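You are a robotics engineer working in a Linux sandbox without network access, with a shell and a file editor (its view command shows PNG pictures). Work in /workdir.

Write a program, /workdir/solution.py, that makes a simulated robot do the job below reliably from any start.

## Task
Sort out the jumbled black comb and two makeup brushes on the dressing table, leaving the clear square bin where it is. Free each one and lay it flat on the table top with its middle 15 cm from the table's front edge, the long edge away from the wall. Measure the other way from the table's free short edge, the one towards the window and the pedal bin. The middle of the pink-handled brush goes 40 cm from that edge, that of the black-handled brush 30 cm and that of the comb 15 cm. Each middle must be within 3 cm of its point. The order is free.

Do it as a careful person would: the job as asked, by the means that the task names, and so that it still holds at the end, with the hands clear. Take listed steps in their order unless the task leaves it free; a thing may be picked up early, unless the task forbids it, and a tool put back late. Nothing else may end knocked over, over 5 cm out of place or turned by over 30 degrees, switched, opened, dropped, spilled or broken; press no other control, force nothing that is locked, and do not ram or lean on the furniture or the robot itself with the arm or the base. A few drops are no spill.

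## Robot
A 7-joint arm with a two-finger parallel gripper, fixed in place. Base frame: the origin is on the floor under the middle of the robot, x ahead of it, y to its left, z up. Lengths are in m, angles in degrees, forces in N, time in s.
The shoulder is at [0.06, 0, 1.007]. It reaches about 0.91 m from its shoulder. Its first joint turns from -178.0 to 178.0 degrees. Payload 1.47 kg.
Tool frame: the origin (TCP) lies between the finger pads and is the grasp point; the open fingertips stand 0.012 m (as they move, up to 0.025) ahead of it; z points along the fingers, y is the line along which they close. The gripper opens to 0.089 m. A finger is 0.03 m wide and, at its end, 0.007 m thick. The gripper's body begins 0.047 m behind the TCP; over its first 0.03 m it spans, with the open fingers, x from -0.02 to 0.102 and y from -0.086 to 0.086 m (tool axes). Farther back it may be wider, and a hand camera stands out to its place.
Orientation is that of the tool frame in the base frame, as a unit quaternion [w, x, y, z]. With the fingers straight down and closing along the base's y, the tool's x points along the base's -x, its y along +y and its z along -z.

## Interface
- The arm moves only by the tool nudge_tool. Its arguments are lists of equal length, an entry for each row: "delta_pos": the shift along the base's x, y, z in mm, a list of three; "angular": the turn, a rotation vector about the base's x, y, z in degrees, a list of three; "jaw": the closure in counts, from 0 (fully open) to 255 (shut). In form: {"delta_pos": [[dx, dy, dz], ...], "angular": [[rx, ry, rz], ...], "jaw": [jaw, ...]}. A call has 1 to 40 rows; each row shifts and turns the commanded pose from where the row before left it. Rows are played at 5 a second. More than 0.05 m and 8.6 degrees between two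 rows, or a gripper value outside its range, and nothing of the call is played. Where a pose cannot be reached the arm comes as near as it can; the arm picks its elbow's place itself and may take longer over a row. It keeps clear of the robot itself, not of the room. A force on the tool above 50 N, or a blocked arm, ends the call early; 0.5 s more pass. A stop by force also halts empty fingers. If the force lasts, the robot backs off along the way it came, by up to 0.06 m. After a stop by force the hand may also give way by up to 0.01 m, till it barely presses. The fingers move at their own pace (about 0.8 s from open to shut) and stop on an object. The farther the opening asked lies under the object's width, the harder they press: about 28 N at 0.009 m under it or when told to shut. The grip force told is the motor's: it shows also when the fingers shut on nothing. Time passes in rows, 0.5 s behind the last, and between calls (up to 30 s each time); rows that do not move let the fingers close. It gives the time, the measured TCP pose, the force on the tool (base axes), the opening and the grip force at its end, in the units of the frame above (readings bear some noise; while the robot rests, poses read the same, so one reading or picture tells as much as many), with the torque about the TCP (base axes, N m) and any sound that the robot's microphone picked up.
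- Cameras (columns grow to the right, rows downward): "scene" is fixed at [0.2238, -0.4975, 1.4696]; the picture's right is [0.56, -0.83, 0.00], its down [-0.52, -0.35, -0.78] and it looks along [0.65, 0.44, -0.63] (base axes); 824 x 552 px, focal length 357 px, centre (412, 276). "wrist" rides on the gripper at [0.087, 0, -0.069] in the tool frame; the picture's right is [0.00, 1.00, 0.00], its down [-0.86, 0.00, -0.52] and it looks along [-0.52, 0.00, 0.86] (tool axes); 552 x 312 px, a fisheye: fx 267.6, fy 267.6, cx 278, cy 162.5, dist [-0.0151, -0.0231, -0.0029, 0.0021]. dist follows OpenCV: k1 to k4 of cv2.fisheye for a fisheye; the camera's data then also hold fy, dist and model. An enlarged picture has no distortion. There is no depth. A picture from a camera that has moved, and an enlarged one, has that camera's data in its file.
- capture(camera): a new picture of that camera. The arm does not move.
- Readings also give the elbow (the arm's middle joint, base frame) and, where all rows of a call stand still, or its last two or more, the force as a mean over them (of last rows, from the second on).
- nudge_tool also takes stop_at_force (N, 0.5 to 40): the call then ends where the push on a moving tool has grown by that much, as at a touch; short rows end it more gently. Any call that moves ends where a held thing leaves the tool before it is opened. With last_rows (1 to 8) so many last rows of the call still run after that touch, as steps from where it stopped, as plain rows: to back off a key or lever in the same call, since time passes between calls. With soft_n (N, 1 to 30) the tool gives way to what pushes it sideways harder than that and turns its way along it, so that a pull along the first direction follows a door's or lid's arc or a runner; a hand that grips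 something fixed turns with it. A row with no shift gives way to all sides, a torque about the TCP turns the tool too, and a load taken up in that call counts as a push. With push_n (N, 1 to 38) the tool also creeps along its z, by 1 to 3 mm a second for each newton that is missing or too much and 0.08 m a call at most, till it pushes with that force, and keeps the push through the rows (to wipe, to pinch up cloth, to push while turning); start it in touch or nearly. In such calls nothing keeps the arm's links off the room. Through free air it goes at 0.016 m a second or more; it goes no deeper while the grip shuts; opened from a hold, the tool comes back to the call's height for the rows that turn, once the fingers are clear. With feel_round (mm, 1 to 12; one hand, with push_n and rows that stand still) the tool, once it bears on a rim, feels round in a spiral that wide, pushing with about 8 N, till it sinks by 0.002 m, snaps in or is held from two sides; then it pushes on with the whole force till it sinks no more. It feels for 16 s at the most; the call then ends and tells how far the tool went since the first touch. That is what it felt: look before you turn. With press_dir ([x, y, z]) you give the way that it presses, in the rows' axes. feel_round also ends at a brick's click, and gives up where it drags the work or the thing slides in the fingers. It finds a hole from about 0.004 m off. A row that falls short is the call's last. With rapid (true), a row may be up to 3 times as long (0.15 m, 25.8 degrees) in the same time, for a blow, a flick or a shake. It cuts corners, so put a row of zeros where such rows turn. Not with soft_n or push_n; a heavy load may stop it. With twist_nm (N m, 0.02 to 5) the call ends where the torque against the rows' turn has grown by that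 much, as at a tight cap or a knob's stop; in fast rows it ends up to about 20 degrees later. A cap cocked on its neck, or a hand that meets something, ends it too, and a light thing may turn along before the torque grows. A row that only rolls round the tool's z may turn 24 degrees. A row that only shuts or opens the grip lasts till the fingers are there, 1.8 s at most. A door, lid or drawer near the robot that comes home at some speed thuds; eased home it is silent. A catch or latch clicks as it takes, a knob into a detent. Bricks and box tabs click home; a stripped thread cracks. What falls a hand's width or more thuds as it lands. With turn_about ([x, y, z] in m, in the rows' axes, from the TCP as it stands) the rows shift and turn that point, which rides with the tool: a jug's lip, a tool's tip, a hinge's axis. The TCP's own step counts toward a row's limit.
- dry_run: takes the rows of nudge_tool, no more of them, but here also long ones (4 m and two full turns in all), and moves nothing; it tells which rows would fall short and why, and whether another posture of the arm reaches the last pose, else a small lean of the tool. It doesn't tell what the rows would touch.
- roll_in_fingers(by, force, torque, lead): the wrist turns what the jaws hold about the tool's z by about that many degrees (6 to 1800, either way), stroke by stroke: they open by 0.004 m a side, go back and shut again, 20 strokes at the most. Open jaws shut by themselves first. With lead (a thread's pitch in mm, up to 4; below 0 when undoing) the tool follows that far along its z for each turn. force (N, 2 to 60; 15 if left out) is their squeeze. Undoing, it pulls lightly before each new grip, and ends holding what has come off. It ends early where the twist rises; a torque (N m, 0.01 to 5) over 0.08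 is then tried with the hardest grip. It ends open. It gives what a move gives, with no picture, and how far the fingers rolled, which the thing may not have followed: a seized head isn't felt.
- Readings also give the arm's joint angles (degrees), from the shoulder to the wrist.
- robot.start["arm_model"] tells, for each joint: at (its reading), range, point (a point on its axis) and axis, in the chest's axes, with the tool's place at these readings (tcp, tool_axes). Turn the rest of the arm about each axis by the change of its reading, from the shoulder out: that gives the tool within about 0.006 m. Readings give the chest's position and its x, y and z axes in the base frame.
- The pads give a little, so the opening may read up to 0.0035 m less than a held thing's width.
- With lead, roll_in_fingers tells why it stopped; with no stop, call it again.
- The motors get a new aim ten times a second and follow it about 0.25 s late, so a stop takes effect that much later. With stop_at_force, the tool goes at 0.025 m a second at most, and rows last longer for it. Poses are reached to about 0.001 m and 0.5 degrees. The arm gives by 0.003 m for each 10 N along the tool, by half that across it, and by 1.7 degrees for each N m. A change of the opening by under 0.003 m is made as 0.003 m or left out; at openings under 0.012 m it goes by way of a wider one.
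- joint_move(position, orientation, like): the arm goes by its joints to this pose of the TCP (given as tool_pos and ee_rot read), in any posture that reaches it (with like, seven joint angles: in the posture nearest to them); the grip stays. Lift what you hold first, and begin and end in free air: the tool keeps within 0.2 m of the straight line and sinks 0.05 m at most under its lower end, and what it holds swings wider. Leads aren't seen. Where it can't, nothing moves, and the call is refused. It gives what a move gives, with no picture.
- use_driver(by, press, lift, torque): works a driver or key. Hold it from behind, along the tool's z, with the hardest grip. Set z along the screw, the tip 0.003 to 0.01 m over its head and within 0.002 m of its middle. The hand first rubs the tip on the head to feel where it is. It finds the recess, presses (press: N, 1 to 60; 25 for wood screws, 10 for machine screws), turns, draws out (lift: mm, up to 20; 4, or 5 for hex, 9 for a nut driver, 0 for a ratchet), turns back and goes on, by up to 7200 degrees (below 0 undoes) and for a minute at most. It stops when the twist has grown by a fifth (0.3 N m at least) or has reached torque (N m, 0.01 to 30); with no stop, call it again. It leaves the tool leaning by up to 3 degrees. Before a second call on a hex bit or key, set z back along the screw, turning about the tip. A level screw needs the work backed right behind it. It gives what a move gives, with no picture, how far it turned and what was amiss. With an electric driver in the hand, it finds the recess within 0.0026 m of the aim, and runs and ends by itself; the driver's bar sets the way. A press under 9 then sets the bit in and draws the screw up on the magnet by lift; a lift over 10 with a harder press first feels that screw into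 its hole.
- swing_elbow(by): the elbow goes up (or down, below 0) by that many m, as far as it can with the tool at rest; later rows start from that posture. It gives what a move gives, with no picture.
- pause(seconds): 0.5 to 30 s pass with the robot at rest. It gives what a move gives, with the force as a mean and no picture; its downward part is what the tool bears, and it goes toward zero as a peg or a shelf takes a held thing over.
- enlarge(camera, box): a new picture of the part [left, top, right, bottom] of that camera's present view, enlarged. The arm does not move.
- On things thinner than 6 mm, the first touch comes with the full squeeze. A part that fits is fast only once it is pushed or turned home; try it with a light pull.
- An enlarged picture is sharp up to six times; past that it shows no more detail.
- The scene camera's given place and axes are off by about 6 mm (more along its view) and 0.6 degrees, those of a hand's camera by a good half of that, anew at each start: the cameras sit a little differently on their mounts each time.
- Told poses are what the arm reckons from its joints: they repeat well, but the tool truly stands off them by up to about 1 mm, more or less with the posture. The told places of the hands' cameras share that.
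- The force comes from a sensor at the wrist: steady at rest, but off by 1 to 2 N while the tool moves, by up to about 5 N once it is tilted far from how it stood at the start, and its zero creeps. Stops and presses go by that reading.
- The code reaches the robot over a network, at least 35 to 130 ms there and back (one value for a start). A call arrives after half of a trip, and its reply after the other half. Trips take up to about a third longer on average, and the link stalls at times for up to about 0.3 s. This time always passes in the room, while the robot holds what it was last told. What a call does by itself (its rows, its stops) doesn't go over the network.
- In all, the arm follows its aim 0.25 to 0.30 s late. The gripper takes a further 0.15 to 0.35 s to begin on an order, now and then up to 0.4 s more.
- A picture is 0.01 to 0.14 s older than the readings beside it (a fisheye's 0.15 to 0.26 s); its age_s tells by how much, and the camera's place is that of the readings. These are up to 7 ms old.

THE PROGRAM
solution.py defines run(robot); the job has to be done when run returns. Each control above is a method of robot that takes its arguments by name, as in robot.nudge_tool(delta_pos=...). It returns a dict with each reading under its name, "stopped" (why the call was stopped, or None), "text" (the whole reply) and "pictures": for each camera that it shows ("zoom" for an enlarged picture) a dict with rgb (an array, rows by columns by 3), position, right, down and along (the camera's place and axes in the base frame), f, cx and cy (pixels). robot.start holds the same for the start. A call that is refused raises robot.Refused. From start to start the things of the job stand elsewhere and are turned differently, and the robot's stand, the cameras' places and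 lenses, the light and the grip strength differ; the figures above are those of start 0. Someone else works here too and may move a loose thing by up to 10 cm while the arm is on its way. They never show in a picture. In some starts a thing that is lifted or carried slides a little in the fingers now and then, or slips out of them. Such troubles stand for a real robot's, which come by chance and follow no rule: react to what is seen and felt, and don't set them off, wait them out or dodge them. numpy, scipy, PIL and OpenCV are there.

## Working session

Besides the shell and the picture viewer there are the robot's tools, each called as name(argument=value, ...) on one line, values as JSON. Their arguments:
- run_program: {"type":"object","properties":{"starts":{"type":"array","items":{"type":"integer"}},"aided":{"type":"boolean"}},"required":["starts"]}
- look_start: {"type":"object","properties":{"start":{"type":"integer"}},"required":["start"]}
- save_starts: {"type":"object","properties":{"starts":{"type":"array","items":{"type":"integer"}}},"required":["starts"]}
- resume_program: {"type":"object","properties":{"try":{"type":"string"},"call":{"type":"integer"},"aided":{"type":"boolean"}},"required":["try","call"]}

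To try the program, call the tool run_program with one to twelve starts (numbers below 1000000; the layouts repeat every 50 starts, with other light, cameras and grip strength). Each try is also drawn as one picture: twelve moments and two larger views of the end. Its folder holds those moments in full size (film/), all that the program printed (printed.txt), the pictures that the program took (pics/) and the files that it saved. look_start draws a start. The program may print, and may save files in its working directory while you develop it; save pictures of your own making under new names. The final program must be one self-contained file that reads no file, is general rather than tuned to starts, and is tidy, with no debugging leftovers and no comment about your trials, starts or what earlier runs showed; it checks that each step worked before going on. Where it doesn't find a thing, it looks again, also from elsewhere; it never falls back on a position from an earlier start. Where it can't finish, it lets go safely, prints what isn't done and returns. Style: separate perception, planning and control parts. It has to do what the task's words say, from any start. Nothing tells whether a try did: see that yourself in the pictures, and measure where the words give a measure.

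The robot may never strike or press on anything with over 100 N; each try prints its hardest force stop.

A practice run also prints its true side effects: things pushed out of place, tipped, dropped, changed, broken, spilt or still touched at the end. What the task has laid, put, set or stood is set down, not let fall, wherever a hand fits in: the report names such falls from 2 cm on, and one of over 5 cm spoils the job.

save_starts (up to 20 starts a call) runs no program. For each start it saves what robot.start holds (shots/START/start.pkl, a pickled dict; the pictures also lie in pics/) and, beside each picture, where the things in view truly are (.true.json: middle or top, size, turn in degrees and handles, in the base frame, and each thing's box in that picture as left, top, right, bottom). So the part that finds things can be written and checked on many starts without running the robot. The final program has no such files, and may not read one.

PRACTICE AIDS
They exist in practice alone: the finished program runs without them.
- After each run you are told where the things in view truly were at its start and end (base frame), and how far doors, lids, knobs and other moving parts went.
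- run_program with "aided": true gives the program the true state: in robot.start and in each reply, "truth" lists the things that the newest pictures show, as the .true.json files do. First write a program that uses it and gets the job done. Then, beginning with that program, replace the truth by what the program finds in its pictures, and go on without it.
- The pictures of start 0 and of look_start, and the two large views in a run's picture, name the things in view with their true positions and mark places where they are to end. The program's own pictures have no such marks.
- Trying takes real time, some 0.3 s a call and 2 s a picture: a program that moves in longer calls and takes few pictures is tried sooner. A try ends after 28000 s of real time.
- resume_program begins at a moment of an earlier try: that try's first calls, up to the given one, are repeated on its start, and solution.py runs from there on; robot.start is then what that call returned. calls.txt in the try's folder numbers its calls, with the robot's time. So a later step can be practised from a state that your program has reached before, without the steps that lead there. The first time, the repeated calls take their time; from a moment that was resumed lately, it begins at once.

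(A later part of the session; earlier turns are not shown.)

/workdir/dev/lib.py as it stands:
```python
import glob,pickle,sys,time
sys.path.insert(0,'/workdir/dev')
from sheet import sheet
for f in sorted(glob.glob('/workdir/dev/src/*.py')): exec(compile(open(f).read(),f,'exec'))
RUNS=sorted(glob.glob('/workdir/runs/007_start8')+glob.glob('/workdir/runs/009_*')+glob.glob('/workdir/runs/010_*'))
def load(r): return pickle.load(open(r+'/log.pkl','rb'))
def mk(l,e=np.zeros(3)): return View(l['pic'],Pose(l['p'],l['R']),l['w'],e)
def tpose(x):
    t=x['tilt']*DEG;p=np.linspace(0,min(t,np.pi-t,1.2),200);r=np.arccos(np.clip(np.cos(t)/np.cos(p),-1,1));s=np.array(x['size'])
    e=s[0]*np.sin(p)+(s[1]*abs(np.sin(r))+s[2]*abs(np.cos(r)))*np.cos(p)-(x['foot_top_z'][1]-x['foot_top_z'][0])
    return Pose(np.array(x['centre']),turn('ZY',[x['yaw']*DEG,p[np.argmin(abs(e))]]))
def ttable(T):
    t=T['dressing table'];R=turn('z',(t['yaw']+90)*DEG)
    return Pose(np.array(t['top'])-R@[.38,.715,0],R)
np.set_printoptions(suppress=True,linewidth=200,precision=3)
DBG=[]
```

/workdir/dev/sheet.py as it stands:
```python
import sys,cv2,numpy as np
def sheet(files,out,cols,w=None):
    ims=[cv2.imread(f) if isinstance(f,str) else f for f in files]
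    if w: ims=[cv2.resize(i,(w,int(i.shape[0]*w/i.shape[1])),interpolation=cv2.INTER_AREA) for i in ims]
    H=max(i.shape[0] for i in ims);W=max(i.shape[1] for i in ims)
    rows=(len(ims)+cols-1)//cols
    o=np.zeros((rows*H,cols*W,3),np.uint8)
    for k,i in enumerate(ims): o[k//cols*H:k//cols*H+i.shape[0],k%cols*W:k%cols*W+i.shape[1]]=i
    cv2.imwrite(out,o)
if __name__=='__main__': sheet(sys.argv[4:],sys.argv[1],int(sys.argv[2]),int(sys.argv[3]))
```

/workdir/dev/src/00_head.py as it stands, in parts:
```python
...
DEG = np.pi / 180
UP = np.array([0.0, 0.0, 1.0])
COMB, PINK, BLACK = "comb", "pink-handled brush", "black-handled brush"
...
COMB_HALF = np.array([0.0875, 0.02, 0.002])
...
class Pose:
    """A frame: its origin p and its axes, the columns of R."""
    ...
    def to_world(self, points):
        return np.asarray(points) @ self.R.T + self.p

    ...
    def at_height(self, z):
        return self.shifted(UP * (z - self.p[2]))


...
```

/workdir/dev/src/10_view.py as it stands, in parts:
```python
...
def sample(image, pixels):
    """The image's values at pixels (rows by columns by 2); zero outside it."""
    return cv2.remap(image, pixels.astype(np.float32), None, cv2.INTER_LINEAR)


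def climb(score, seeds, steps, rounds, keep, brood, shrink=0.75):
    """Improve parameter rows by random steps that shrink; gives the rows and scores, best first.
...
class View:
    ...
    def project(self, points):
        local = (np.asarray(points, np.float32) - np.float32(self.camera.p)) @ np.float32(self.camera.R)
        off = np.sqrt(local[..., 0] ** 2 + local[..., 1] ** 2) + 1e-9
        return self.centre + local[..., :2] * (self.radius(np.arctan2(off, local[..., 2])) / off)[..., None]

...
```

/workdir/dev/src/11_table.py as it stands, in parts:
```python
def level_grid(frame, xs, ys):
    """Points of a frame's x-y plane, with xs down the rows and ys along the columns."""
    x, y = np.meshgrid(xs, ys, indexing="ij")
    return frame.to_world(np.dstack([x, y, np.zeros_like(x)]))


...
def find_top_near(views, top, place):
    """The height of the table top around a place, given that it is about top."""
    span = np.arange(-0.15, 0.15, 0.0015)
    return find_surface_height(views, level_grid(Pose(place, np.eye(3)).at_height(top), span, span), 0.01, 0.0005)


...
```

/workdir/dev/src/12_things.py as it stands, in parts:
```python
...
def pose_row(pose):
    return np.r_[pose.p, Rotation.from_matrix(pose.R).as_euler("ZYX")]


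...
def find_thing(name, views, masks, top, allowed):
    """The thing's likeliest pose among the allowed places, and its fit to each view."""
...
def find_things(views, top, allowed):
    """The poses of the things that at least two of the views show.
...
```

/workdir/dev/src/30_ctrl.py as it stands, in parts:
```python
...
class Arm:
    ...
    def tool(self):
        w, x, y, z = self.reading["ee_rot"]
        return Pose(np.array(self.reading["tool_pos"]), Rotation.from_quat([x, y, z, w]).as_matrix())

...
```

```bash
cd /workdir; for s in 2 10 21; do echo == $s; grep -v "^view" runs/015_start$s/trace.txt | grep -B11 -A7 "push_n" | grep -v -E "^jaw|move \{\}" | cut -c1-170; done; echo; grep -v "^view" runs/015_start21/trace.txt | grep -A10 "TRANSFER comb" | cut -c1-170 | tail -48
python3 - <<'E'
import sys,cv2,glob,re
sys.path.insert(0,'/workdir/dev')
from sheet import sheet
import pickle
ims=[]
for s in (10,21):
    L=pickle.load(open(f'/workdir/runs/015_start{s}/log.pkl','rb'));v=0
    for l in open(f'/workdir/runs/015_start{s}/trace.txt'):
        if l.startswith('view'): v=int(l.split()[1])
        if 'push_n' in l: ims+=[L[v-1]['pic']['rgb'][...,::-1].copy(),L[v+3]['pic']['rgb'][...,::-1].copy()]
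sheet(ims,'/workdir/dev/a.png',4,400)
E
```

```text
== 2
    pink-handled brush [0.494 0.383 0.7673 y-134 p-3 r0] [1.0, 1.0, 0.98]
    comb [0.387 0.441 0.7608 y45 p0 r3] [0.96, 0.73, 0.92]
    black-handled brush [0.545 0.338 0.8010 y57 p-16 r0] [0.01, 0.04, 0.53]
    bin [0.329, 0.518, 0.786] 0.407
    shows comb 0.857 0.003 0.005 0.001
move {'step': 0.004, 'stop_at_force': 4} t 493.8 True z 0.7988 off [-0.1 -0.4  0. ] w 0.0 21.0 [-0.2, -0.3, -0.4]  
move {'step': 0.001, 'stop_at_force': 3} t 497.3 False z 0.7882 off [0.2 0.  7.4] w 0.0 20.6 [0.1, -0.4, 0.0] stopped in row 15: the force on the tool changed by as much 
move {'step': 0.004, 'push_n': 4, 'press_dir': [0, 0, -1]} t 500.5 True z 0.7883 off [0.2 3.  0.1] w 0.0 20.6 [-0.8, 1.4, 4.2]  
move {'step': 0.01} t 502.9 True z 0.8703 off [-0.3 -2.3 -2.2] w 0.0 21.2 [-0.2, -0.2, -0.3]  
    pink-handled brush [0.494 0.384 0.7676 y-134 p-3 r0] [0.98, 1.0, 0.99]
    comb [0.387 0.396 0.7596 y-135 p0 r-0] [0.85, 0.74, 0.77]
    black-handled brush [0.565 0.314 0.7683 y45 p-3 r-0] [0.56, 0.69, 0.58]
== 10
    pink-handled brush [0.488 0.524 0.7725 y-135 p-3 r0] [0.99, 0.67, 0.9]
    black-handled brush [0.552 0.334 0.7834 y30 p10 r0] [0.0, 0.78, 0.49]
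    comb [0.491 0.518 0.7633 y45 p2 r9] [0.34, 0.25, 0.38]
    bin [0.433, 0.594, 0.797] 0.489
    shows pink-handled brush 0.726 0.001 0.001 -0.002
move {'step': 0.004, 'stop_at_force': 4} t 401.6 True z 0.8147 off [ 0.1 -0.6 -0.4] w 0.0 23.1 [0.3, 0.7, 0.4]  
move {'step': 0.001, 'stop_at_force': 3} t 404.8 False z 0.8063 off [0.1 0.4 9.2] w 0.0 22.4 [0.2, 0.1, 1.0] stopped in row 13: the force on the tool changed by as much  
move {'step': 0.004, 'push_n': 4, 'press_dir': [0, 0, -1]} t 411.0 True z 0.804 off [-0.5  0.3 -2.3] w 0.0 22.6 [0.7, 1.4, 3.5]  
move {'step': 0.01} t 413.0 True z 0.8706 off [-0.7 -0.9 -2. ] w 0.0 22.4 [0.0, 0.4, 0.2]  
    pink-handled brush [0.409 0.446 0.7705 y-135 p-1 r0] [0.96, 0.92, 0.87]
    comb [0.490 0.518 0.7602 y-134 p-0 r-1] [0.82, 0.78, 0.81]
    black-handled brush [0.566 0.319 0.7648 y46 p-3 r-0] [0.38, 0.54, 0.77]
--
    comb [0.490 0.518 0.7594 y46 p0 r-0] [0.96, 0.86, 0.97]
    pink-handled brush [0.495 0.384 0.7671 y-134 p-4 r0] [0.81, 0.95, 0.83]
    black-handled brush [0.555 0.329 0.7795 y27 p13 r0] [0.0, 0.78, 0.58]
    bin [0.434, 0.594, 0.797] 0.555
    shows comb 0.873 0.003 0.001 -0.009
move {'step': 0.004, 'stop_at_force': 4} t 496.7 True z 0.7982 off [-0.6  0.6  0.5] w 0.0 22.2 [0.0, 0.2, 0.4]  
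move {'step': 0.001, 'stop_at_force': 3} t 500.0 False z 0.7887 off [0.2 0.6 9. ] w 0.0 21.7 [0.3, 0.3, 0.9] stopped in row 14: the force on the tool changed by as much  
move {'step': 0.004, 'push_n': 4, 'press_dir': [0, 0, -1]} t 504.8 True z 0.7887 off [-0.2 -0.9  0. ] w 0.0 21.9 [-1.3, 0.0, 4.2]  
move {'step': 0.01} t 507.2 True z 0.8725 off [-0.6 -0.2 -1.8] w 0.0 21.9 [0.2, 0.0, 0.3]  
    comb [0.565 0.519 0.7600 y-134 p0 r0] [0.94, 0.91, 0.94]
    pink-handled brush [0.496 0.386 0.7699 y-134 p-5 r0] [0.57, 0.87, 0.79]
    black-handled brush [0.564 0.321 0.7684 y47 p-5 r0] [0.45, 0.73, 0.36]
== 21
    pink-handled brush [0.600 0.576 0.7684 y-134 p-4 r0] [0.96, 0.77, 0.8]
    comb [0.601 0.563 0.7609 y43 p-1 r8] [0.37, 0.35, -0.04]
    black-handled brush [0.612 0.556 0.7555 y-137 p-0 r0] [0.3, 0.49, 0.31]
    bin [0.545, 0.643, 0.745] 0.258
    shows pink-handled brush 0.813 0.004 0.001 0.008
move {'step': 0.004, 'stop_at_force': 4} t 356.3 True z 0.8107 off [ 0.7 -0.4 -0. ] w 0.0 18.1 [-0.2, 0.1, 0.1]  
move {'step': 0.001, 'stop_at_force': 3} t 358.9 False z 0.8051 off [-0.6  0.8 12.4] w 0.0 17.7 [0.0, -0.1, 0.7] stopped in row 10: the force on the tool changed by as mu
move {'step': 0.004, 'push_n': 4, 'press_dir': [0, 0, -1]} t 365.2 True z 0.8034 off [ 1.7  0.6 -1.7] w 0.0 18.3 [0.8, 1.2, 3.7]  
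move {'step': 0.01} t 367.4 True z 0.8757 off [-0.4 -0.9 -3.3] w 0.0 18.2 [0.4, 0.4, 0.2]  
    pink-handled brush [0.525 0.498 0.7670 y-134 p-2 r-0] [0.92, 0.87, 0.76]
    comb [0.601 0.563 0.7586 y43 p-1 r3] [0.73, 0.55, 0.88]
    black-handled brush [0.637 0.318 0.7743 y41 p-2 r0] [0.49, 0.6, 0.59]
--
    comb [0.600 0.562 0.7596 y43 p-0 r5] [0.97, 0.52, 0.89]
    pink-handled brush [0.568 0.378 0.7659 y-134 p-5 r0] [0.64, 0.83, 0.8]
    black-handled brush [0.606 0.365 0.8188 y29 p11 r0] [0.0, 0.56, 0.0]
    bin [0.545, 0.643, 0.744] 0.350
    shows comb 0.741 0.003 0.006 0.002
move {'step': 0.004, 'stop_at_force': 4} t 453.0 True z 0.7977 off [0.1 0.3 0.2] w 0.0 20.6 [0.1, 0.5, 0.4]  
move {'step': 0.001, 'stop_at_force': 3} t 456.2 False z 0.7892 off [0.5 0.3 9.7] w 0.0 20.3 [0.0, 0.0, 0.5] stopped in row 13: the force on the tool changed by as much  
move {'step': 0.004, 'push_n': 4, 'press_dir': [0, 0, -1]} t 459.4 True z 0.7891 off [-1.1  1.6 -0.1] w 0.0 20.7 [-0.9, 1.4, 3.8]  
move {'step': 0.01} t 461.8 True z 0.8736 off [-0.2 -1.  -2.7] w 0.0 20.1 [0.2, 0.5, 0.1]  
    comb [0.632 0.529 0.7605 y-137 p-0 r-5] [0.93, 0.62, 0.85]
    pink-handled brush [0.567 0.379 0.7658 y-134 p-5 r0] [0.61, 0.79, 0.8]
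    black-handled brush [0.634 0.330 0.7828 y37 p4 r0] [0.12, 0.54, 0.26]
--
    pink-handled brush [0.568 0.379 0.7656 y-134 p-5 r0] [0.54, 0.83, 0.78]
    comb [0.624 0.544 0.7564 y39 p-0 r0] [0.79, 0.71, 0.7]
    black-handled brush [0.626 0.337 0.7926 y41 p-1 r-0] [0.01, 0.68, 0.0]
    bin [0.546, 0.642, 0.742] 0.249
    shows comb 0.873 0.006 0.005 -0.004
move {'step': 0.004, 'stop_at_force': 4} t 571.5 True z 0.7953 off [-0.2  0.4 -0.3] w 0.0 22.0 [0.0, 0.2, 0.1]  
move {'step': 0.001, 'stop_at_force': 3} t 574.4 False z 0.7881 off [ 0.7  0.  10.5] w 0.0 23.0 [0.3, -0.1, 1.0] stopped in row 11: the force on the tool changed by as mu
move {'step': 0.004, 'push_n': 4, 'press_dir': [0, 0, -1]} t 577.6 True z 0.7879 off [-0.7  1.  -0.2] w 0.0 22.8 [-0.2, 1.3, 3.4]  
move {'step': 0.01} t 580.0 True z 0.8719 off [ 0.4 -1.4 -3.1] w 0.0 22.0 [0.4, 0.1, 0.2]  
    comb [0.652 0.506 0.7605 y38 p1 r4] [0.88, 0.57, 0.73]
    pink-handled brush [0.567 0.379 0.7662 y-134 p-6 r0] [0.6, 0.8, 0.77]
    black-handled brush [0.643 0.316 0.7669 y44 p-3 r0] [0.34, 0.56, 0.41]

TRANSFER comb cost 2.6 3.1 held [0.038, -0.0, 0.029] [0.94, 0.0, 0.342] open 0.062 False spare 0.041 0.067 clear 0.0138 rel z 0.7841 lean 20.419
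move {'step': 0.004, 'stop_at_force': 5} t 66.4 True z 0.8487 off [ 0.   0.3 -0.5] w 0.062 0.0 [0.1, -0.2, -0.5]  
move {'step': 0.002, 'stop_at_force': 4} t 69.1 True z 0.8303 off [-0.1  0.6  1.1] w 0.062 0.0 [0.3, 0.1, -0.5]  
jaw 0.0280 0.0403 28.2 [0.4, -0.3, -0.6] 
move {'step': 0.005, 'stop_at_force': 12} t 72.3 True z 0.8595 off [-0.5 -0.1  0.1] w 0.0403 28.2 [0.2, 0.1, -0.7]  
move {} t 74.8 True z 0.8462 off [-0.6  0.5  0. ] w 0.0403 27.7 [0.1, 0.2, -0.3]  
move {'step': 0.003, 'stop_at_force': 4} t 79.0 True z 0.7937 off [ 0.5 -0.8 -0.4] w 0.0399 28.1 [0.3, 0.1, -0.5]  
move {'step': 0.001, 'stop_at_force': 3} t 81.5 False z 0.7878 off [ 0.1 -0.2 11.7] w 0.0399 27.9 [0.1, -0.3, 0.2] stopped in row 10: the force on the tool changed by as 
jaw 0.0459 0.0459 0.1 [0.1, 0.0, -0.1] 
jaw 0.0620 0.062 0.0 [0.1, -0.2, -0.2] 
move {'step': 0.015} t 86.0 True z 0.8739 off [ 0.   0.  -0.3] w 0.062 0.0 [0.0, 0.1, -0.5]  
--
TRANSFER comb cost 11.1 11.4 held [0.018, -0.0, 0.031] [-0.966, 0.0, -0.259] open 0.062 True spare 0.031 0.082 clear 0.0108 rel z 0.7837 lean 15.710
move {'step': 0.004, 'stop_at_force': 5} t 490.6 True z 0.8072 off [ 0.1 -0.6  0.6] w 0.0617 0.0 [0.1, 0.1, 0.2]  
move {'step': 0.002, 'stop_at_force': 4} t 493.1 True z 0.7909 off [-0.3  0.1  0.3] w 0.0617 0.0 [0.0, 0.3, 0.3]  
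move {'step': 0.001, 'stop_at_force': 3} t 495.3 False z 0.7869 off [0.1 0.2 8.7] w 0.0617 0.1 [-0.5, 0.1, 0.9] stopped in row 8: the force on the tool changed by as much
move {'step': 0.002} t 496.3 True z 0.7891 off [ 0.1 -0.3 -0.2] w 0.0617 0.0 [0.1, 0.4, 0.0]  
jaw 0.0280 0.0277 0.0 [0.6, 0.4, 1.5] 
jaw 0.0620 0.0617 0.1 [0.0, 0.1, 0.2] 
move {'step': 0.01} t 501.6 True z 0.8757 off [ 0.  -0.3  0.6] w 0.0617 0.1 [0.3, 0.2, 0.0]  
jaw 0.0888 0.0888 0.0 [0.1, 0.3, 0.2] 
move {} t 504.0 True z 0.9487 off [ 0.  -0.4 -0. ] w 0.0888 0.0 [0.0, 0.2, 0.5]  
jaw 0.0540 0.0535 0.1 [0.1, 0.4, 0.4] 
--
TRANSFER comb cost 12.8 13.3 held [-0.003, 0.0, 0.026] [-0.94, 0.0, -0.342] open 0.054 True spare 0.032 0.082 clear 0.0061 rel z 0.7843 lean 20.835
move {'step': 0.004, 'stop_at_force': 5} t 528.5 True z 0.8077 off [0.4 0.2 0.1] w 0.0535 0.1 [0.3, 0.2, 0.1]  
move {'step': 0.002, 'stop_at_force': 4} t 531.0 True z 0.7904 off [ 0.2  0.2 -1.2] w 0.0535 0.1 [0.1, 0.3, 0.1]  
move {'step': 0.001, 'stop_at_force': 3} t 532.8 False z 0.7887 off [0.3 0.2 8.3] w 0.0535 0.0 [0.0, 0.2, 0.9] stopped in row 6: the force on the tool changed by as much 
move {'step': 0.002} t 533.7 True z 0.7895 off [-0.2 -0.2 -0.4] w 0.0535 0.0 [-0.1, 0.3, 0.6]  
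jaw 0.0280 0.0277 0.0 [0.7, 0.3, 2.0] 
jaw 0.0540 0.0535 0.2 [0.1, 0.1, 0.1] 
move {'step': 0.01} t 538.7 True z 0.8767 off [0.  0.2 0.9] w 0.0535 0.1 [-0.2, 0.1, 0.1]  
jaw 0.0888 0.0888 0.1 [-0.1, 0.3, 0.0] 
move {} t 541.2 True z 0.9492 off [-0.1 -0.6  0.5] w 0.0888 0.1 [0.1, 0.3, -0.1]  
jaw 0.0888 0.0888 0.0 [0.3, 0.2, 0.0] 
--
TRANSFER comb cost 10.1 10.4 held [0.018, -0.0, 0.031] [0.966, 0.0, 0.259] open 0.062 False spare 0.029 0.082 clear 0.0238 rel z 0.7837 lean 14.787
move {'step': 0.004, 'stop_at_force': 5} t 608.1 True z 0.8064 off [ 0.2 -0.4 -0.5] w 0.0624 0.1 [0.4, 0.1, 0.1]  
move {'step': 0.002, 'stop_at_force': 4} t 610.8 True z 0.7878 off [-0.1  0.1  0.9] w 0.0624 0.0 [0.2, 0.2, 0.3]  
jaw 0.0280 0.0396 27.3 [-0.3, -0.7, 3.5] 
move {'step': 0.005, 'stop_at_force': 12} t 615.8 True z 0.8348 off [-0.6  0.4 -1.2] w 0.0396 27.3 [0.0, 0.0, -0.1]  
move {} t 620.2 True z 0.804 off [-0.1 -0.1  0.3] w 0.0396 27.0 [0.1, -0.2, 0.0]  
move {'step': 0.003, 'stop_at_force': 4} t 621.6 True z 0.7931 off [ 0.4 -0.7 -0.6] w 0.0396 26.5 [0.1, 0.3, 0.3]  
move {'step': 0.001, 'stop_at_force': 3} t 623.7 False z 0.7895 off [ 0.   0.2 13.8] w 0.0396 27.6 [-0.1, 0.2, 0.8] stopped in row 7: the force on the tool changed by as 
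move {'step': 0.001, 'stop_at_force': 6} t 625.7 False z 0.7894 off [0.5 0.1 5.7] w 0.0399 28.3 [0.2, 0.3, 0.5] stopped in row 6: the force on the tool changed by as much
jaw 0.0459 0.0455 0.1 [0.1, 0.1, 0.5] 
jaw 0.0620 0.0624 0.1 [0.5, 0.2, 0.2] 
```

View /workdir/dev/a.png

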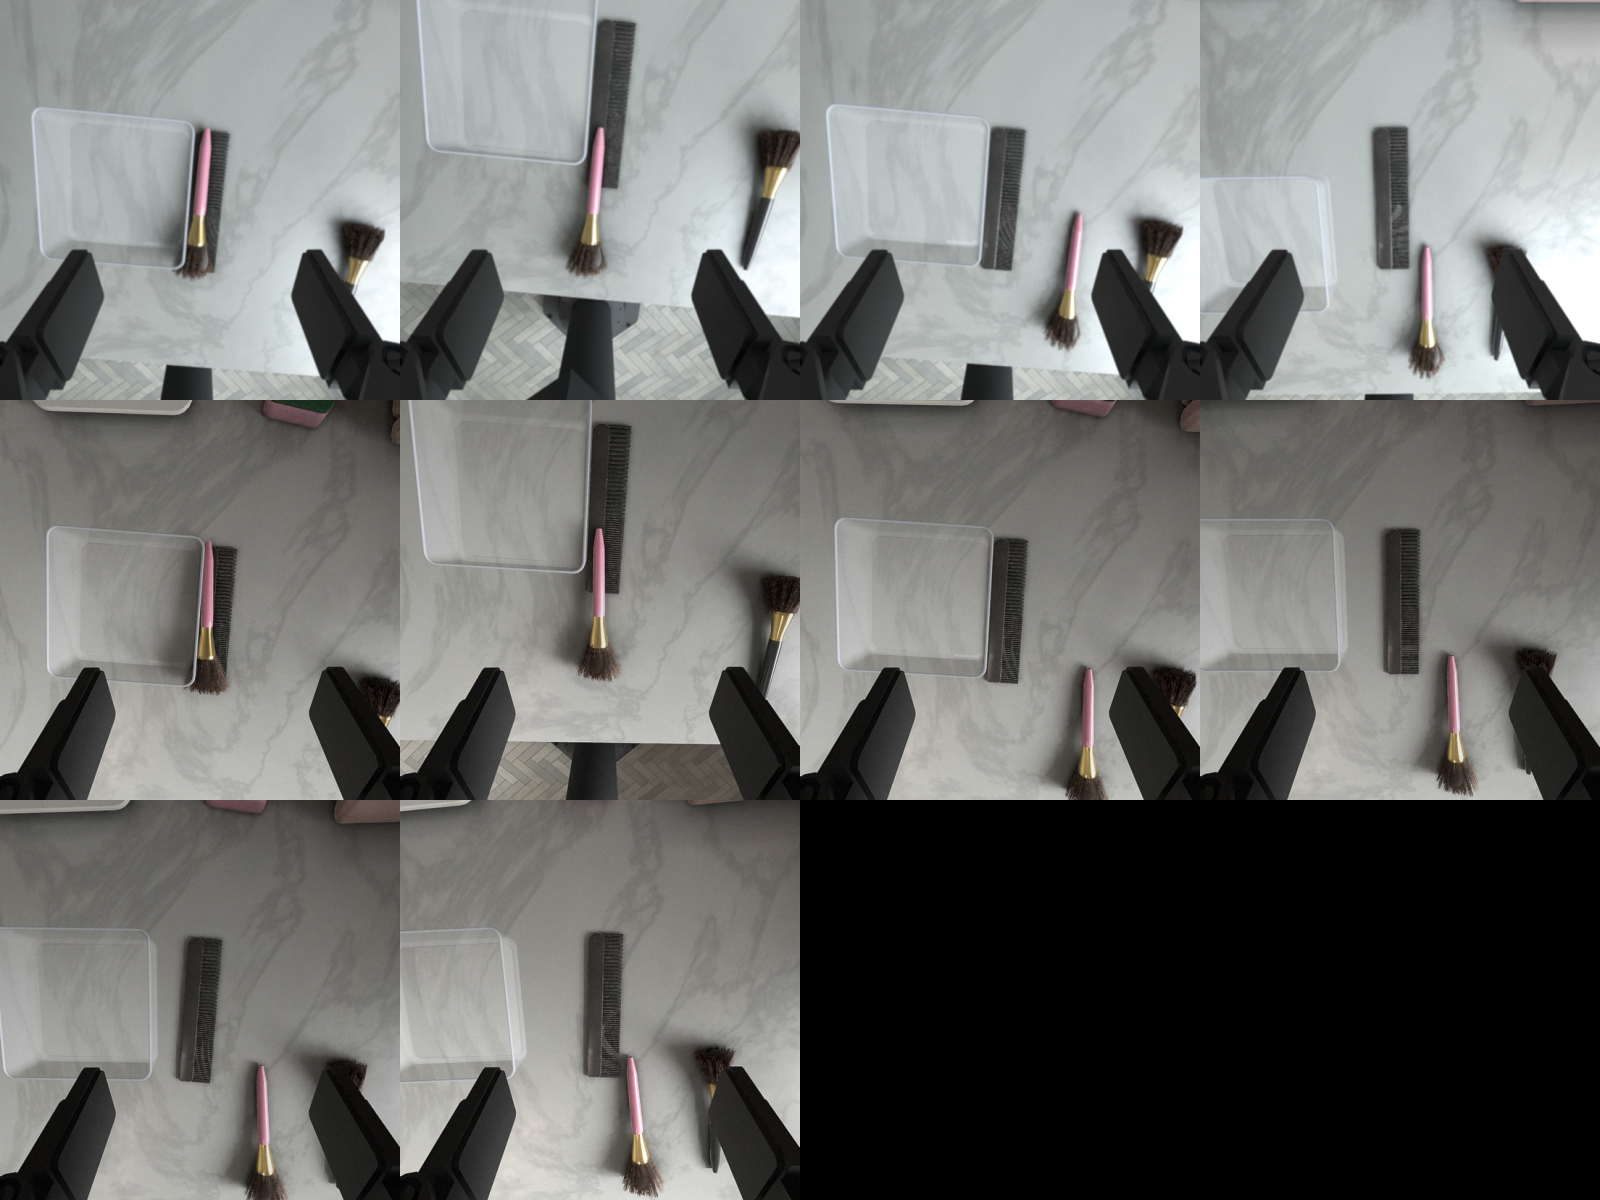

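```bash
cd /workdir && grep -n -B8 -A5 "TRANSFER comb cost 1[12]" runs/015_start21/trace.txt | cut -c1-140; cat > dev/t10.py <<'E'
exec(open('dev/lib.py').read())
L=load('runs/015_start21')
import re
v=0;ims=[]
for l in open('runs/015_start21/trace.txt'):
    if l.startswith('view'): v=int(l.split()[1])
    if 'comb [0.632 0.529' in l: break
V=[mk(L[i],L[i]['e']) for i in range(v-2,v+2)]
top=find_top_near(V[:3],.758,np.array([.632,.529,0]));print(top)
F=find_things(V[:3],top,lambda p:np.linalg.norm(p[:,:2]-[.632,.529],axis=1)<.2)
P=F[COMB];print(pose_row(P))
for w in V:
    im=w.picture['rgb'][...,::-1].copy();c=w.project(P.to_world(np.array([[-1,-1,0],[1,-1,0],[1,1,0],[-1,1,0]])*COMB_HALF))
    im=cv2.resize(im,None,fx=3,fy=3,interpolation=cv2.INTER_CUBIC);cv2.polylines(im,[np.int32(c*3+1)],True,(0,255,0),1)
    m=np.int32(c.mean(0)*3);im=cv2.getRectSubPix(im,(800,800),(float(m[0]),float(m[1])));ims.append(cv2.convertScaleAbs(im,alpha=1.6))
sheet(ims,'dev/a.png',2,800)
E
python3 dev/t10.py
```

```text
217-jaw 0.0620 0.0617 0.0 [0.4, 0.3, 0.0] 
218-    comb [0.632 0.529 0.7605 y-137 p-0 r-5] [0.93, 0.62, 0.85]
219-    pink-handled brush [0.567 0.379 0.7658 y-134 p-5 r0] [0.61, 0.79, 0.8]
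220-    black-handled brush [0.634 0.330 0.7828 y37 p4 r0] [0.12, 0.54, 0.26]
221-    bin [0.546, 0.642, 0.752] 0.273
222-move {} t 485.1 True z 0.8755 off [-0.2 -1.   0.4] w 0.0617 0.0 [0.4, -0.4, 0.5]  
223-view 51 t 486.3 [39.3, 54.3, 3.8, 55.4, 2.7, 55.8, -2.4]
224-    shows comb 0.931 0.002 0.002 -0.001
225:TRANSFER comb cost 11.1 11.4 held [0.018, -0.0, 0.031] [-0.966, 0.0, -0.259] open 0.062 True spare 0.031 0.082 clear 0.0108 rel z 0.7837
226-move {'step': 0.004, 'stop_at_force': 5} t 490.6 True z 0.8072 off [ 0.1 -0.6  0.6] w 0.0617 0.0 [0.1, 0.1, 0.2]  
227-move {'step': 0.002, 'stop_at_force': 4} t 493.1 True z 0.7909 off [-0.3  0.1  0.3] w 0.0617 0.0 [0.0, 0.3, 0.3]  
228-move {'step': 0.001, 'stop_at_force': 3} t 495.3 False z 0.7869 off [0.1 0.2 8.7] w 0.0617 0.1 [-0.5, 0.1, 0.9] stopped in row 8: the fo
229-move {'step': 0.002} t 496.3 True z 0.7891 off [ 0.1 -0.3 -0.2] w 0.0617 0.0 [0.1, 0.4, 0.0]  
230-jaw 0.0280 0.0277 0.0 [0.6, 0.4, 1.5] 
--
238-jaw 0.0540 0.0535 0.1 [0.1, 0.4, 0.4] 
239-    comb [0.627 0.535 0.7609 y-140 p0 r-5] [0.95, 0.63, 0.84]
240-    pink-handled brush [0.567 0.379 0.7657 y-134 p-5 r-0] [0.54, 0.83, 0.76]
241-    black-handled brush [0.633 0.335 0.7917 y32 p13 r-0] [0.05, 0.56, 0.17]
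242-    bin [0.546, 0.641, 0.751] 0.274
243-move {} t 523.0 True z 0.8789 off [0.8 0.6 3.1] w 0.0535 0.2 [-0.1, 0.2, 1.3]  
244-view 55 t 524.2 [40.8, 54.5, 2.7, 57.2, 2.4, 47.9, 1.5]
245-    shows comb 0.944 0.002 0.002 -0.006
246:TRANSFER comb cost 12.8 13.3 held [-0.003, 0.0, 0.026] [-0.94, 0.0, -0.342] open 0.054 True spare 0.032 0.082 clear 0.0061 rel z 0.7843 
247-move {'step': 0.004, 'stop_at_force': 5} t 528.5 True z 0.8077 off [0.4 0.2 0.1] w 0.0535 0.1 [0.3, 0.2, 0.1]  
248-move {'step': 0.002, 'stop_at_force': 4} t 531.0 True z 0.7904 off [ 0.2  0.2 -1.2] w 0.0535 0.1 [0.1, 0.3, 0.1]  
249-move {'step': 0.001, 'stop_at_force': 3} t 532.8 False z 0.7887 off [0.3 0.2 8.3] w 0.0535 0.0 [0.0, 0.2, 0.9] stopped in row 6: the for
250-move {'step': 0.002} t 533.7 True z 0.7895 off [-0.2 -0.2 -0.4] w 0.0535 0.0 [-0.1, 0.3, 0.6]  
251-jaw 0.0280 0.0277 0.0 [0.7, 0.3, 2.0] 
0.7555000000000001
[0.632 0.529 0.761 0.742 0.002 0.086]
```

View /workdir/dev/a.png

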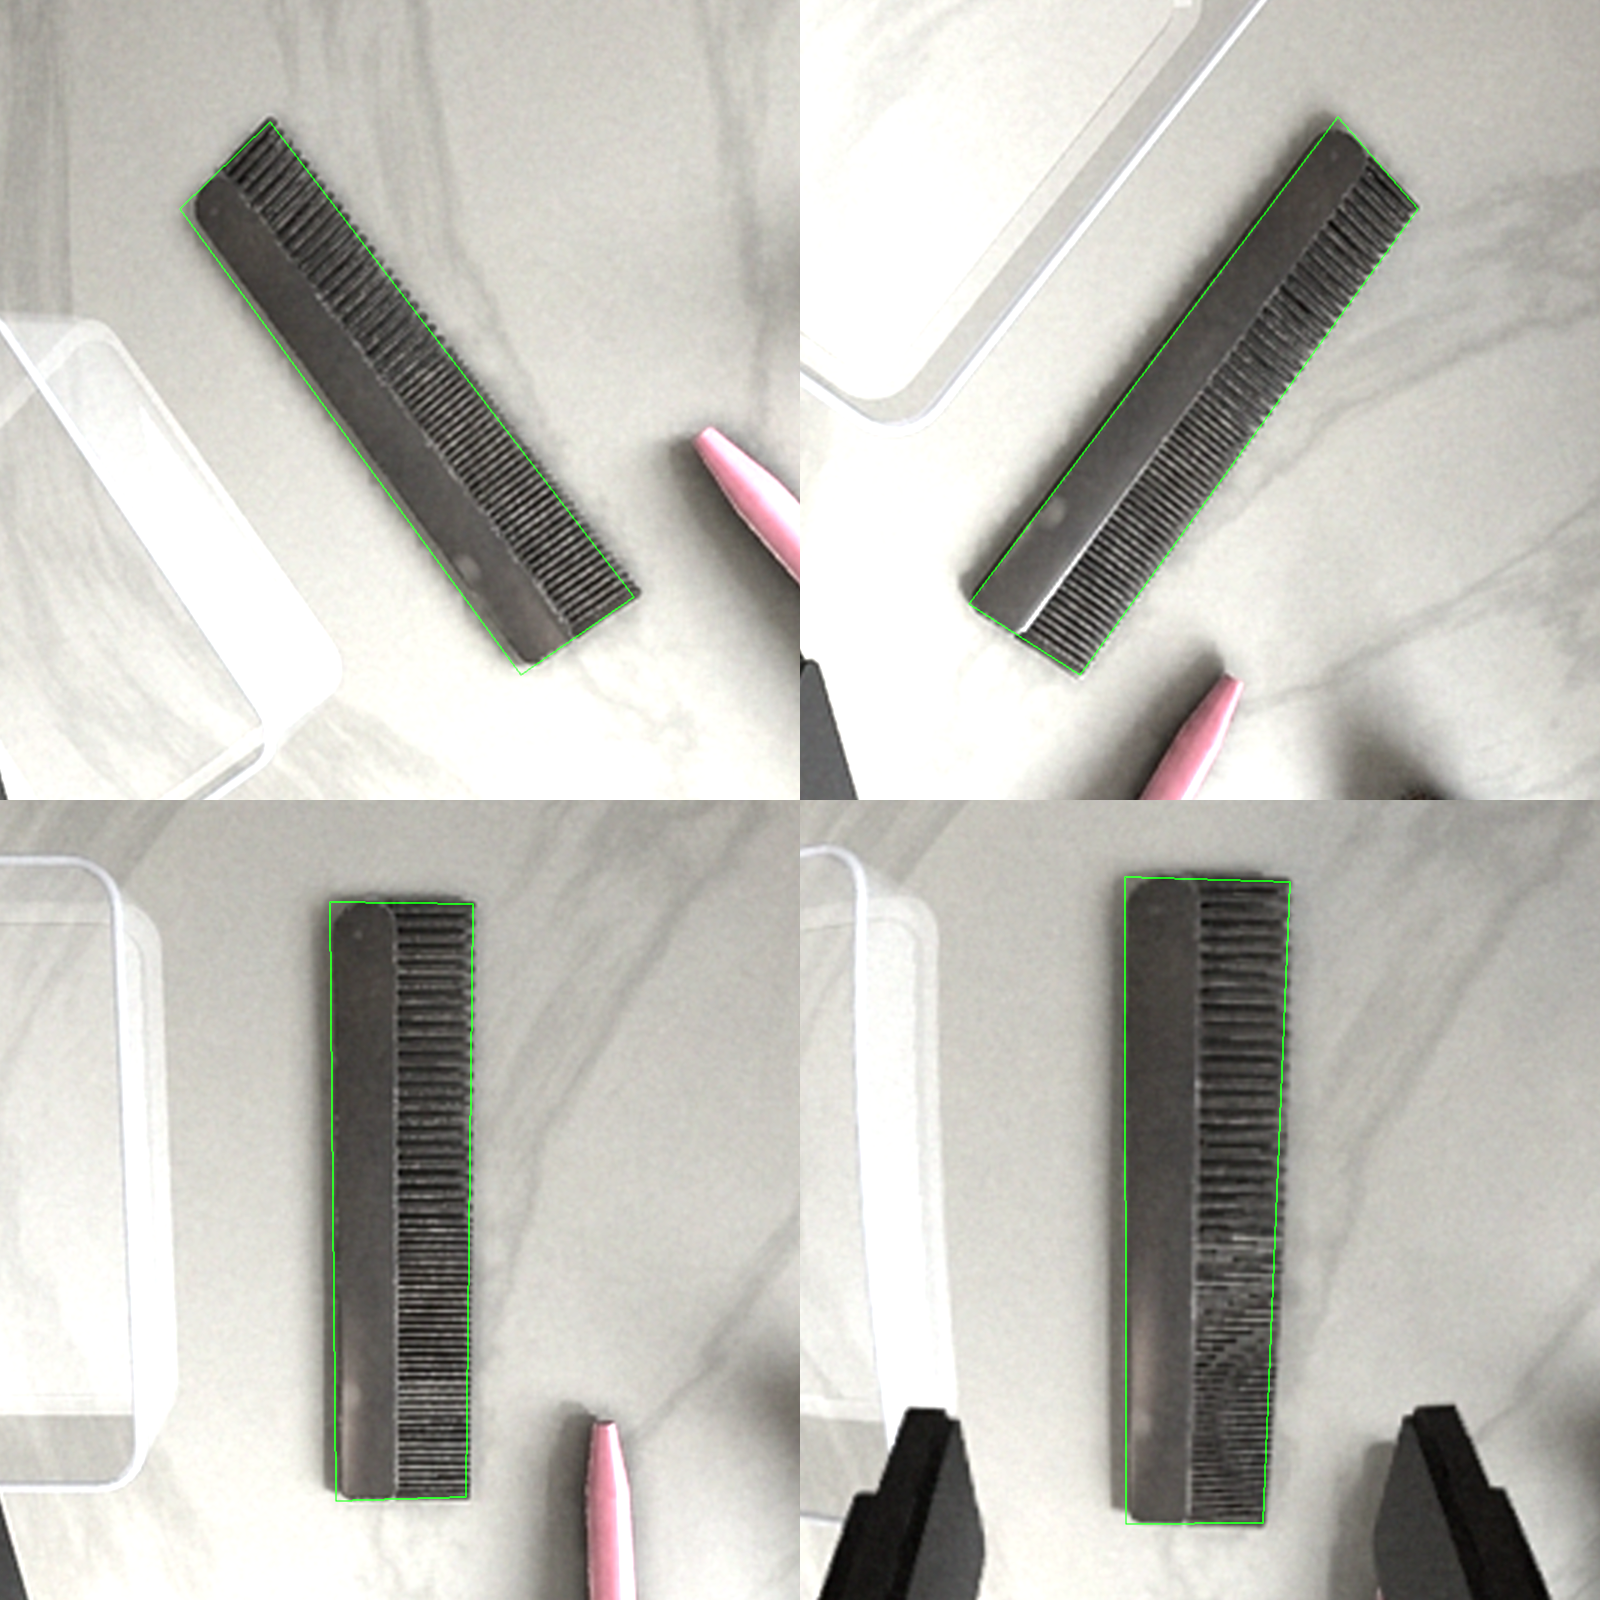

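```bash
cd /workdir && cat > dev/t11.py <<'E'
exec(open('dev/lib.py').read())
def refine(V,c,dims):
    s=np.arange(-.15,.15,.002);grid=level_grid(Pose(c,np.eye(3)),s,s)
    def score(rows):
        out=[]
        for lift,y,x in rows:
            P=[sample(v.grain,v.project(grid+lift*UP-y*v.tool.R[:,1]-x*v.camera.R[:,1])) for v in V]
            out.append(sum(np.sum(a*b) for a,b in itertools.combinations(P,2)))
        return np.array(out)
    seeds=np.array(list(itertools.product(np.arange(-.008,.0081,.001),np.arange(-.004,.0041,.001) if dims>1 else [0],[0])))
    r,s=climb(score,seeds,np.array([.001,.0005*(dims>1),.0005*(dims>2)]),rounds=8,keep=1,brood=25,shrink=.85)
    return r[0],s[0]
for r in sorted(glob.glob('runs/01[1235]_*'))[int(sys.argv[1])::2]:
    L=load(r);z=[i for i,l in enumerate(L) if l['pic'].get('model')!='fisheye']
    out=[]
    for k in (0,len(z)-3):
        V=[mk(L[i],L[i]['e']) for i in z[k:k+3]]
        c=V[2].at_height(V[2].centre[None],.79)[0];c[2]=.76
        for d in (1,2):
            p,s=refine(V,c,d)
            W=[mk(L[i],L[i]['e']+[0,p[1],0]) for i in z[k:k+3]]
            P,f=find_thing(COMB,W,[np.float32(w.clear) for w in W],.75,lambda q:np.linalg.norm((q-c)[:,:2],axis=1)<.2)
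            out.append('top %4.1f y %4.1f comb %4.1f r %4.1f |'%(p[0]*1e3,p[1]*1e3,(P.p[2]-(.816 if k==0 else .762))*1e3,pose_row(P)[5]/DEG))
    print(r[5:].ljust(12),*out,flush=True)
E
python3 dev/t11.py 0 > /tmp/o0 & python3 dev/t11.py 1 > /tmp/o1; wait; cat /tmp/o0 /tmp/o1
```

```text
011_start11  top  1.9 y  0.0 comb  0.4 r  0.7 | top  1.9 y  0.0 comb  0.4 r  0.7 | top  1.6 y  0.0 comb -0.5 r  0.1 | top  1.7 y -0.4 comb -0.6 r  0.2 |
011_start8   top  0.4 y  0.0 comb -0.8 r  1.2 | top  0.3 y  0.8 comb -0.8 r  0.8 | top -0.2 y  0.0 comb -1.9 r -5.0 | top -0.2 y  1.0 comb -2.1 r  6.0 |
012_start1   top  0.4 y  0.0 comb -0.2 r  0.7 | top  0.7 y -1.7 comb -0.4 r -0.4 | top  0.7 y  0.0 comb  0.8 r -1.3 | top  0.7 y -2.2 comb -0.8 r -1.9 |
012_start14  top -0.2 y  0.0 comb -0.4 r -0.0 | top -0.3 y -0.3 comb -0.3 r -0.1 | top  0.3 y  0.0 comb -0.6 r -1.7 | top  0.2 y -1.3 comb -1.1 r -2.4 |
012_start2   top -2.7 y  0.0 comb -1.5 r -0.9 | top -2.7 y  0.0 comb -1.5 r -0.9 | top -1.7 y  0.0 comb -1.8 r  9.4 | top -1.6 y -0.1 comb -1.8 r  9.7 |
012_start22  top  1.1 y  0.0 comb -0.5 r -0.1 | top  1.0 y -0.3 comb -0.3 r  0.4 | top  1.6 y  0.0 comb -0.3 r  0.7 | top  1.7 y -0.8 comb -0.4 r -0.8 |
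012_start3   top  4.5 y  0.0 comb  1.0 r  2.5 | top  4.2 y  0.3 comb  1.1 r  1.9 | top  5.3 y  0.0 comb  1.9 r -1.2 | top  5.3 y -0.2 comb  1.7 r  1.2 |
012_start9   top -0.1 y  0.0 comb -0.6 r  0.4 | top -0.1 y -0.2 comb -0.4 r -0.5 | top  0.8 y  0.0 comb -1.2 r  1.2 | top  0.8 y -0.2 comb -1.4 r -1.1 |
013_start56  top -0.6 y  0.0 comb -0.4 r -0.8 | top  0.4 y -1.6 comb -0.3 r  0.4 | top -1.0 y  0.0 comb -1.2 r  1.2 | top -1.0 y -1.2 comb -1.4 r -1.7 |
013_start60  top -1.4 y  0.0 comb -1.1 r  0.5 | top -0.6 y -1.4 comb -0.7 r -0.4 | top  0.1 y  0.0 comb -0.6 r  1.7 | top  0.3 y -1.3 comb -1.0 r  2.1 |
013_start66  top -0.2 y  0.0 comb -1.0 r -0.0 | top  0.4 y -1.1 comb -0.9 r -0.5 | top  0.3 y  0.0 comb -0.9 r  1.7 | top  0.4 y -1.2 comb -1.3 r -1.8 |
013_start69  top  0.3 y  0.0 comb -1.2 r -0.8 | top -0.7 y  1.6 comb -1.3 r -0.1 | top  0.1 y  0.0 comb -1.0 r -2.1 | top  0.1 y  1.6 comb -1.5 r -1.2 |
015_start2   top -1.9 y  0.0 comb -1.1 r  1.3 | top -1.7 y -0.2 comb -1.0 r  1.7 | top -1.6 y  0.0 comb -1.7 r  9.0 | top -1.5 y -0.0 comb -1.8 r -9.2 |
011_start12  top  0.2 y  0.0 comb -1.4 r -0.1 | top  0.5 y -0.4 comb -1.2 r -0.1 | top  1.0 y  0.0 comb -0.5 r  2.4 | top  1.1 y -0.6 comb -0.5 r -3.0 |
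012_start0   top -1.1 y  0.0 comb -1.3 r -1.0 | top -1.8 y  1.1 comb -1.3 r  0.0 | top -2.4 y  0.0 comb -1.8 r -2.8 | top -2.6 y  1.4 comb -2.5 r -7.4 |
012_start13  top  1.7 y  0.0 comb -0.5 r  0.3 | top  1.7 y  0.3 comb -0.9 r  2.0 | top  2.2 y  0.0 comb -0.9 r -6.2 | top  2.2 y -0.1 comb -0.8 r  6.4 |
012_start18  top  1.4 y  0.0 comb  0.2 r -0.2 | top  1.3 y  0.6 comb  0.0 r -0.2 | top  1.9 y  0.0 comb -0.7 r  0.5 | top  1.9 y  0.3 comb -0.7 r  0.7 |
012_start20  top -1.2 y  0.0 comb -1.9 r  1.3 | top -1.0 y -1.5 comb -1.3 r -0.6 | top -0.9 y  0.0 comb -1.7 r  0.9 | top -0.7 y -1.6 comb -2.2 r  1.8 |
012_start27  top  0.7 y  0.0 comb -1.1 r  1.5 | top -0.4 y  1.5 comb -1.1 r -0.6 | top -0.5 y  0.0 comb -3.6 r  1.2 | top -0.7 y  1.8 comb -2.9 r  1.7 |
012_start4   top  2.0 y  0.0 comb -0.8 r  2.1 | top  1.6 y  0.8 comb -1.0 r  2.0 | top  1.5 y  0.0 comb -1.9 r -1.1 | top  1.3 y  1.3 comb -1.9 r -0.7 |
013_start55  top  2.8 y  0.0 comb -0.1 r  1.3 | top  1.9 y  1.5 comb -0.1 r -0.4 | top  2.2 y  0.0 comb -0.6 r -2.9 | top  2.2 y  1.5 comb  0.0 r  3.0 |
013_start57  top  1.0 y  0.0 comb -0.5 r  0.4 | top  0.8 y  0.2 comb -0.4 r -0.5 | top  1.0 y  0.0 comb -1.7 r -0.4 | top  1.0 y -0.1 comb -1.7 r  0.1 |
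013_start65  top  0.8 y  0.0 comb -0.8 r -1.1 | top  0.5 y  1.1 comb -0.8 r  0.6 | top  1.3 y  0.0 comb -0.7 r  1.5 | top  1.1 y  1.1 comb -1.2 r -0.8 |
013_start67  top -0.4 y  0.0 comb -0.5 r  1.1 | top -0.3 y  0.4 comb -0.5 r  0.3 | top -0.6 y  0.0 comb -4.0 r  1.8 | top -0.6 y  1.0 comb -2.8 r  1.6 |
015_start10  top -0.9 y  0.0 comb -1.7 r -0.6 | top -1.6 y  1.0 comb -2.0 r  0.3 | top -2.1 y  0.0 comb -4.2 r -1.8 | top -2.1 y  1.2 comb -3.5 r -2.2 |
015_start21  top -4.6 y  0.0 comb -2.7 r -2.3 | top -4.9 y  0.6 comb -1.8 r  5.2 | top -5.1 y  0.0 comb -1.9 r  3.5 | top -5.2 y  0.3 comb -2.0 r  3.5 |
```

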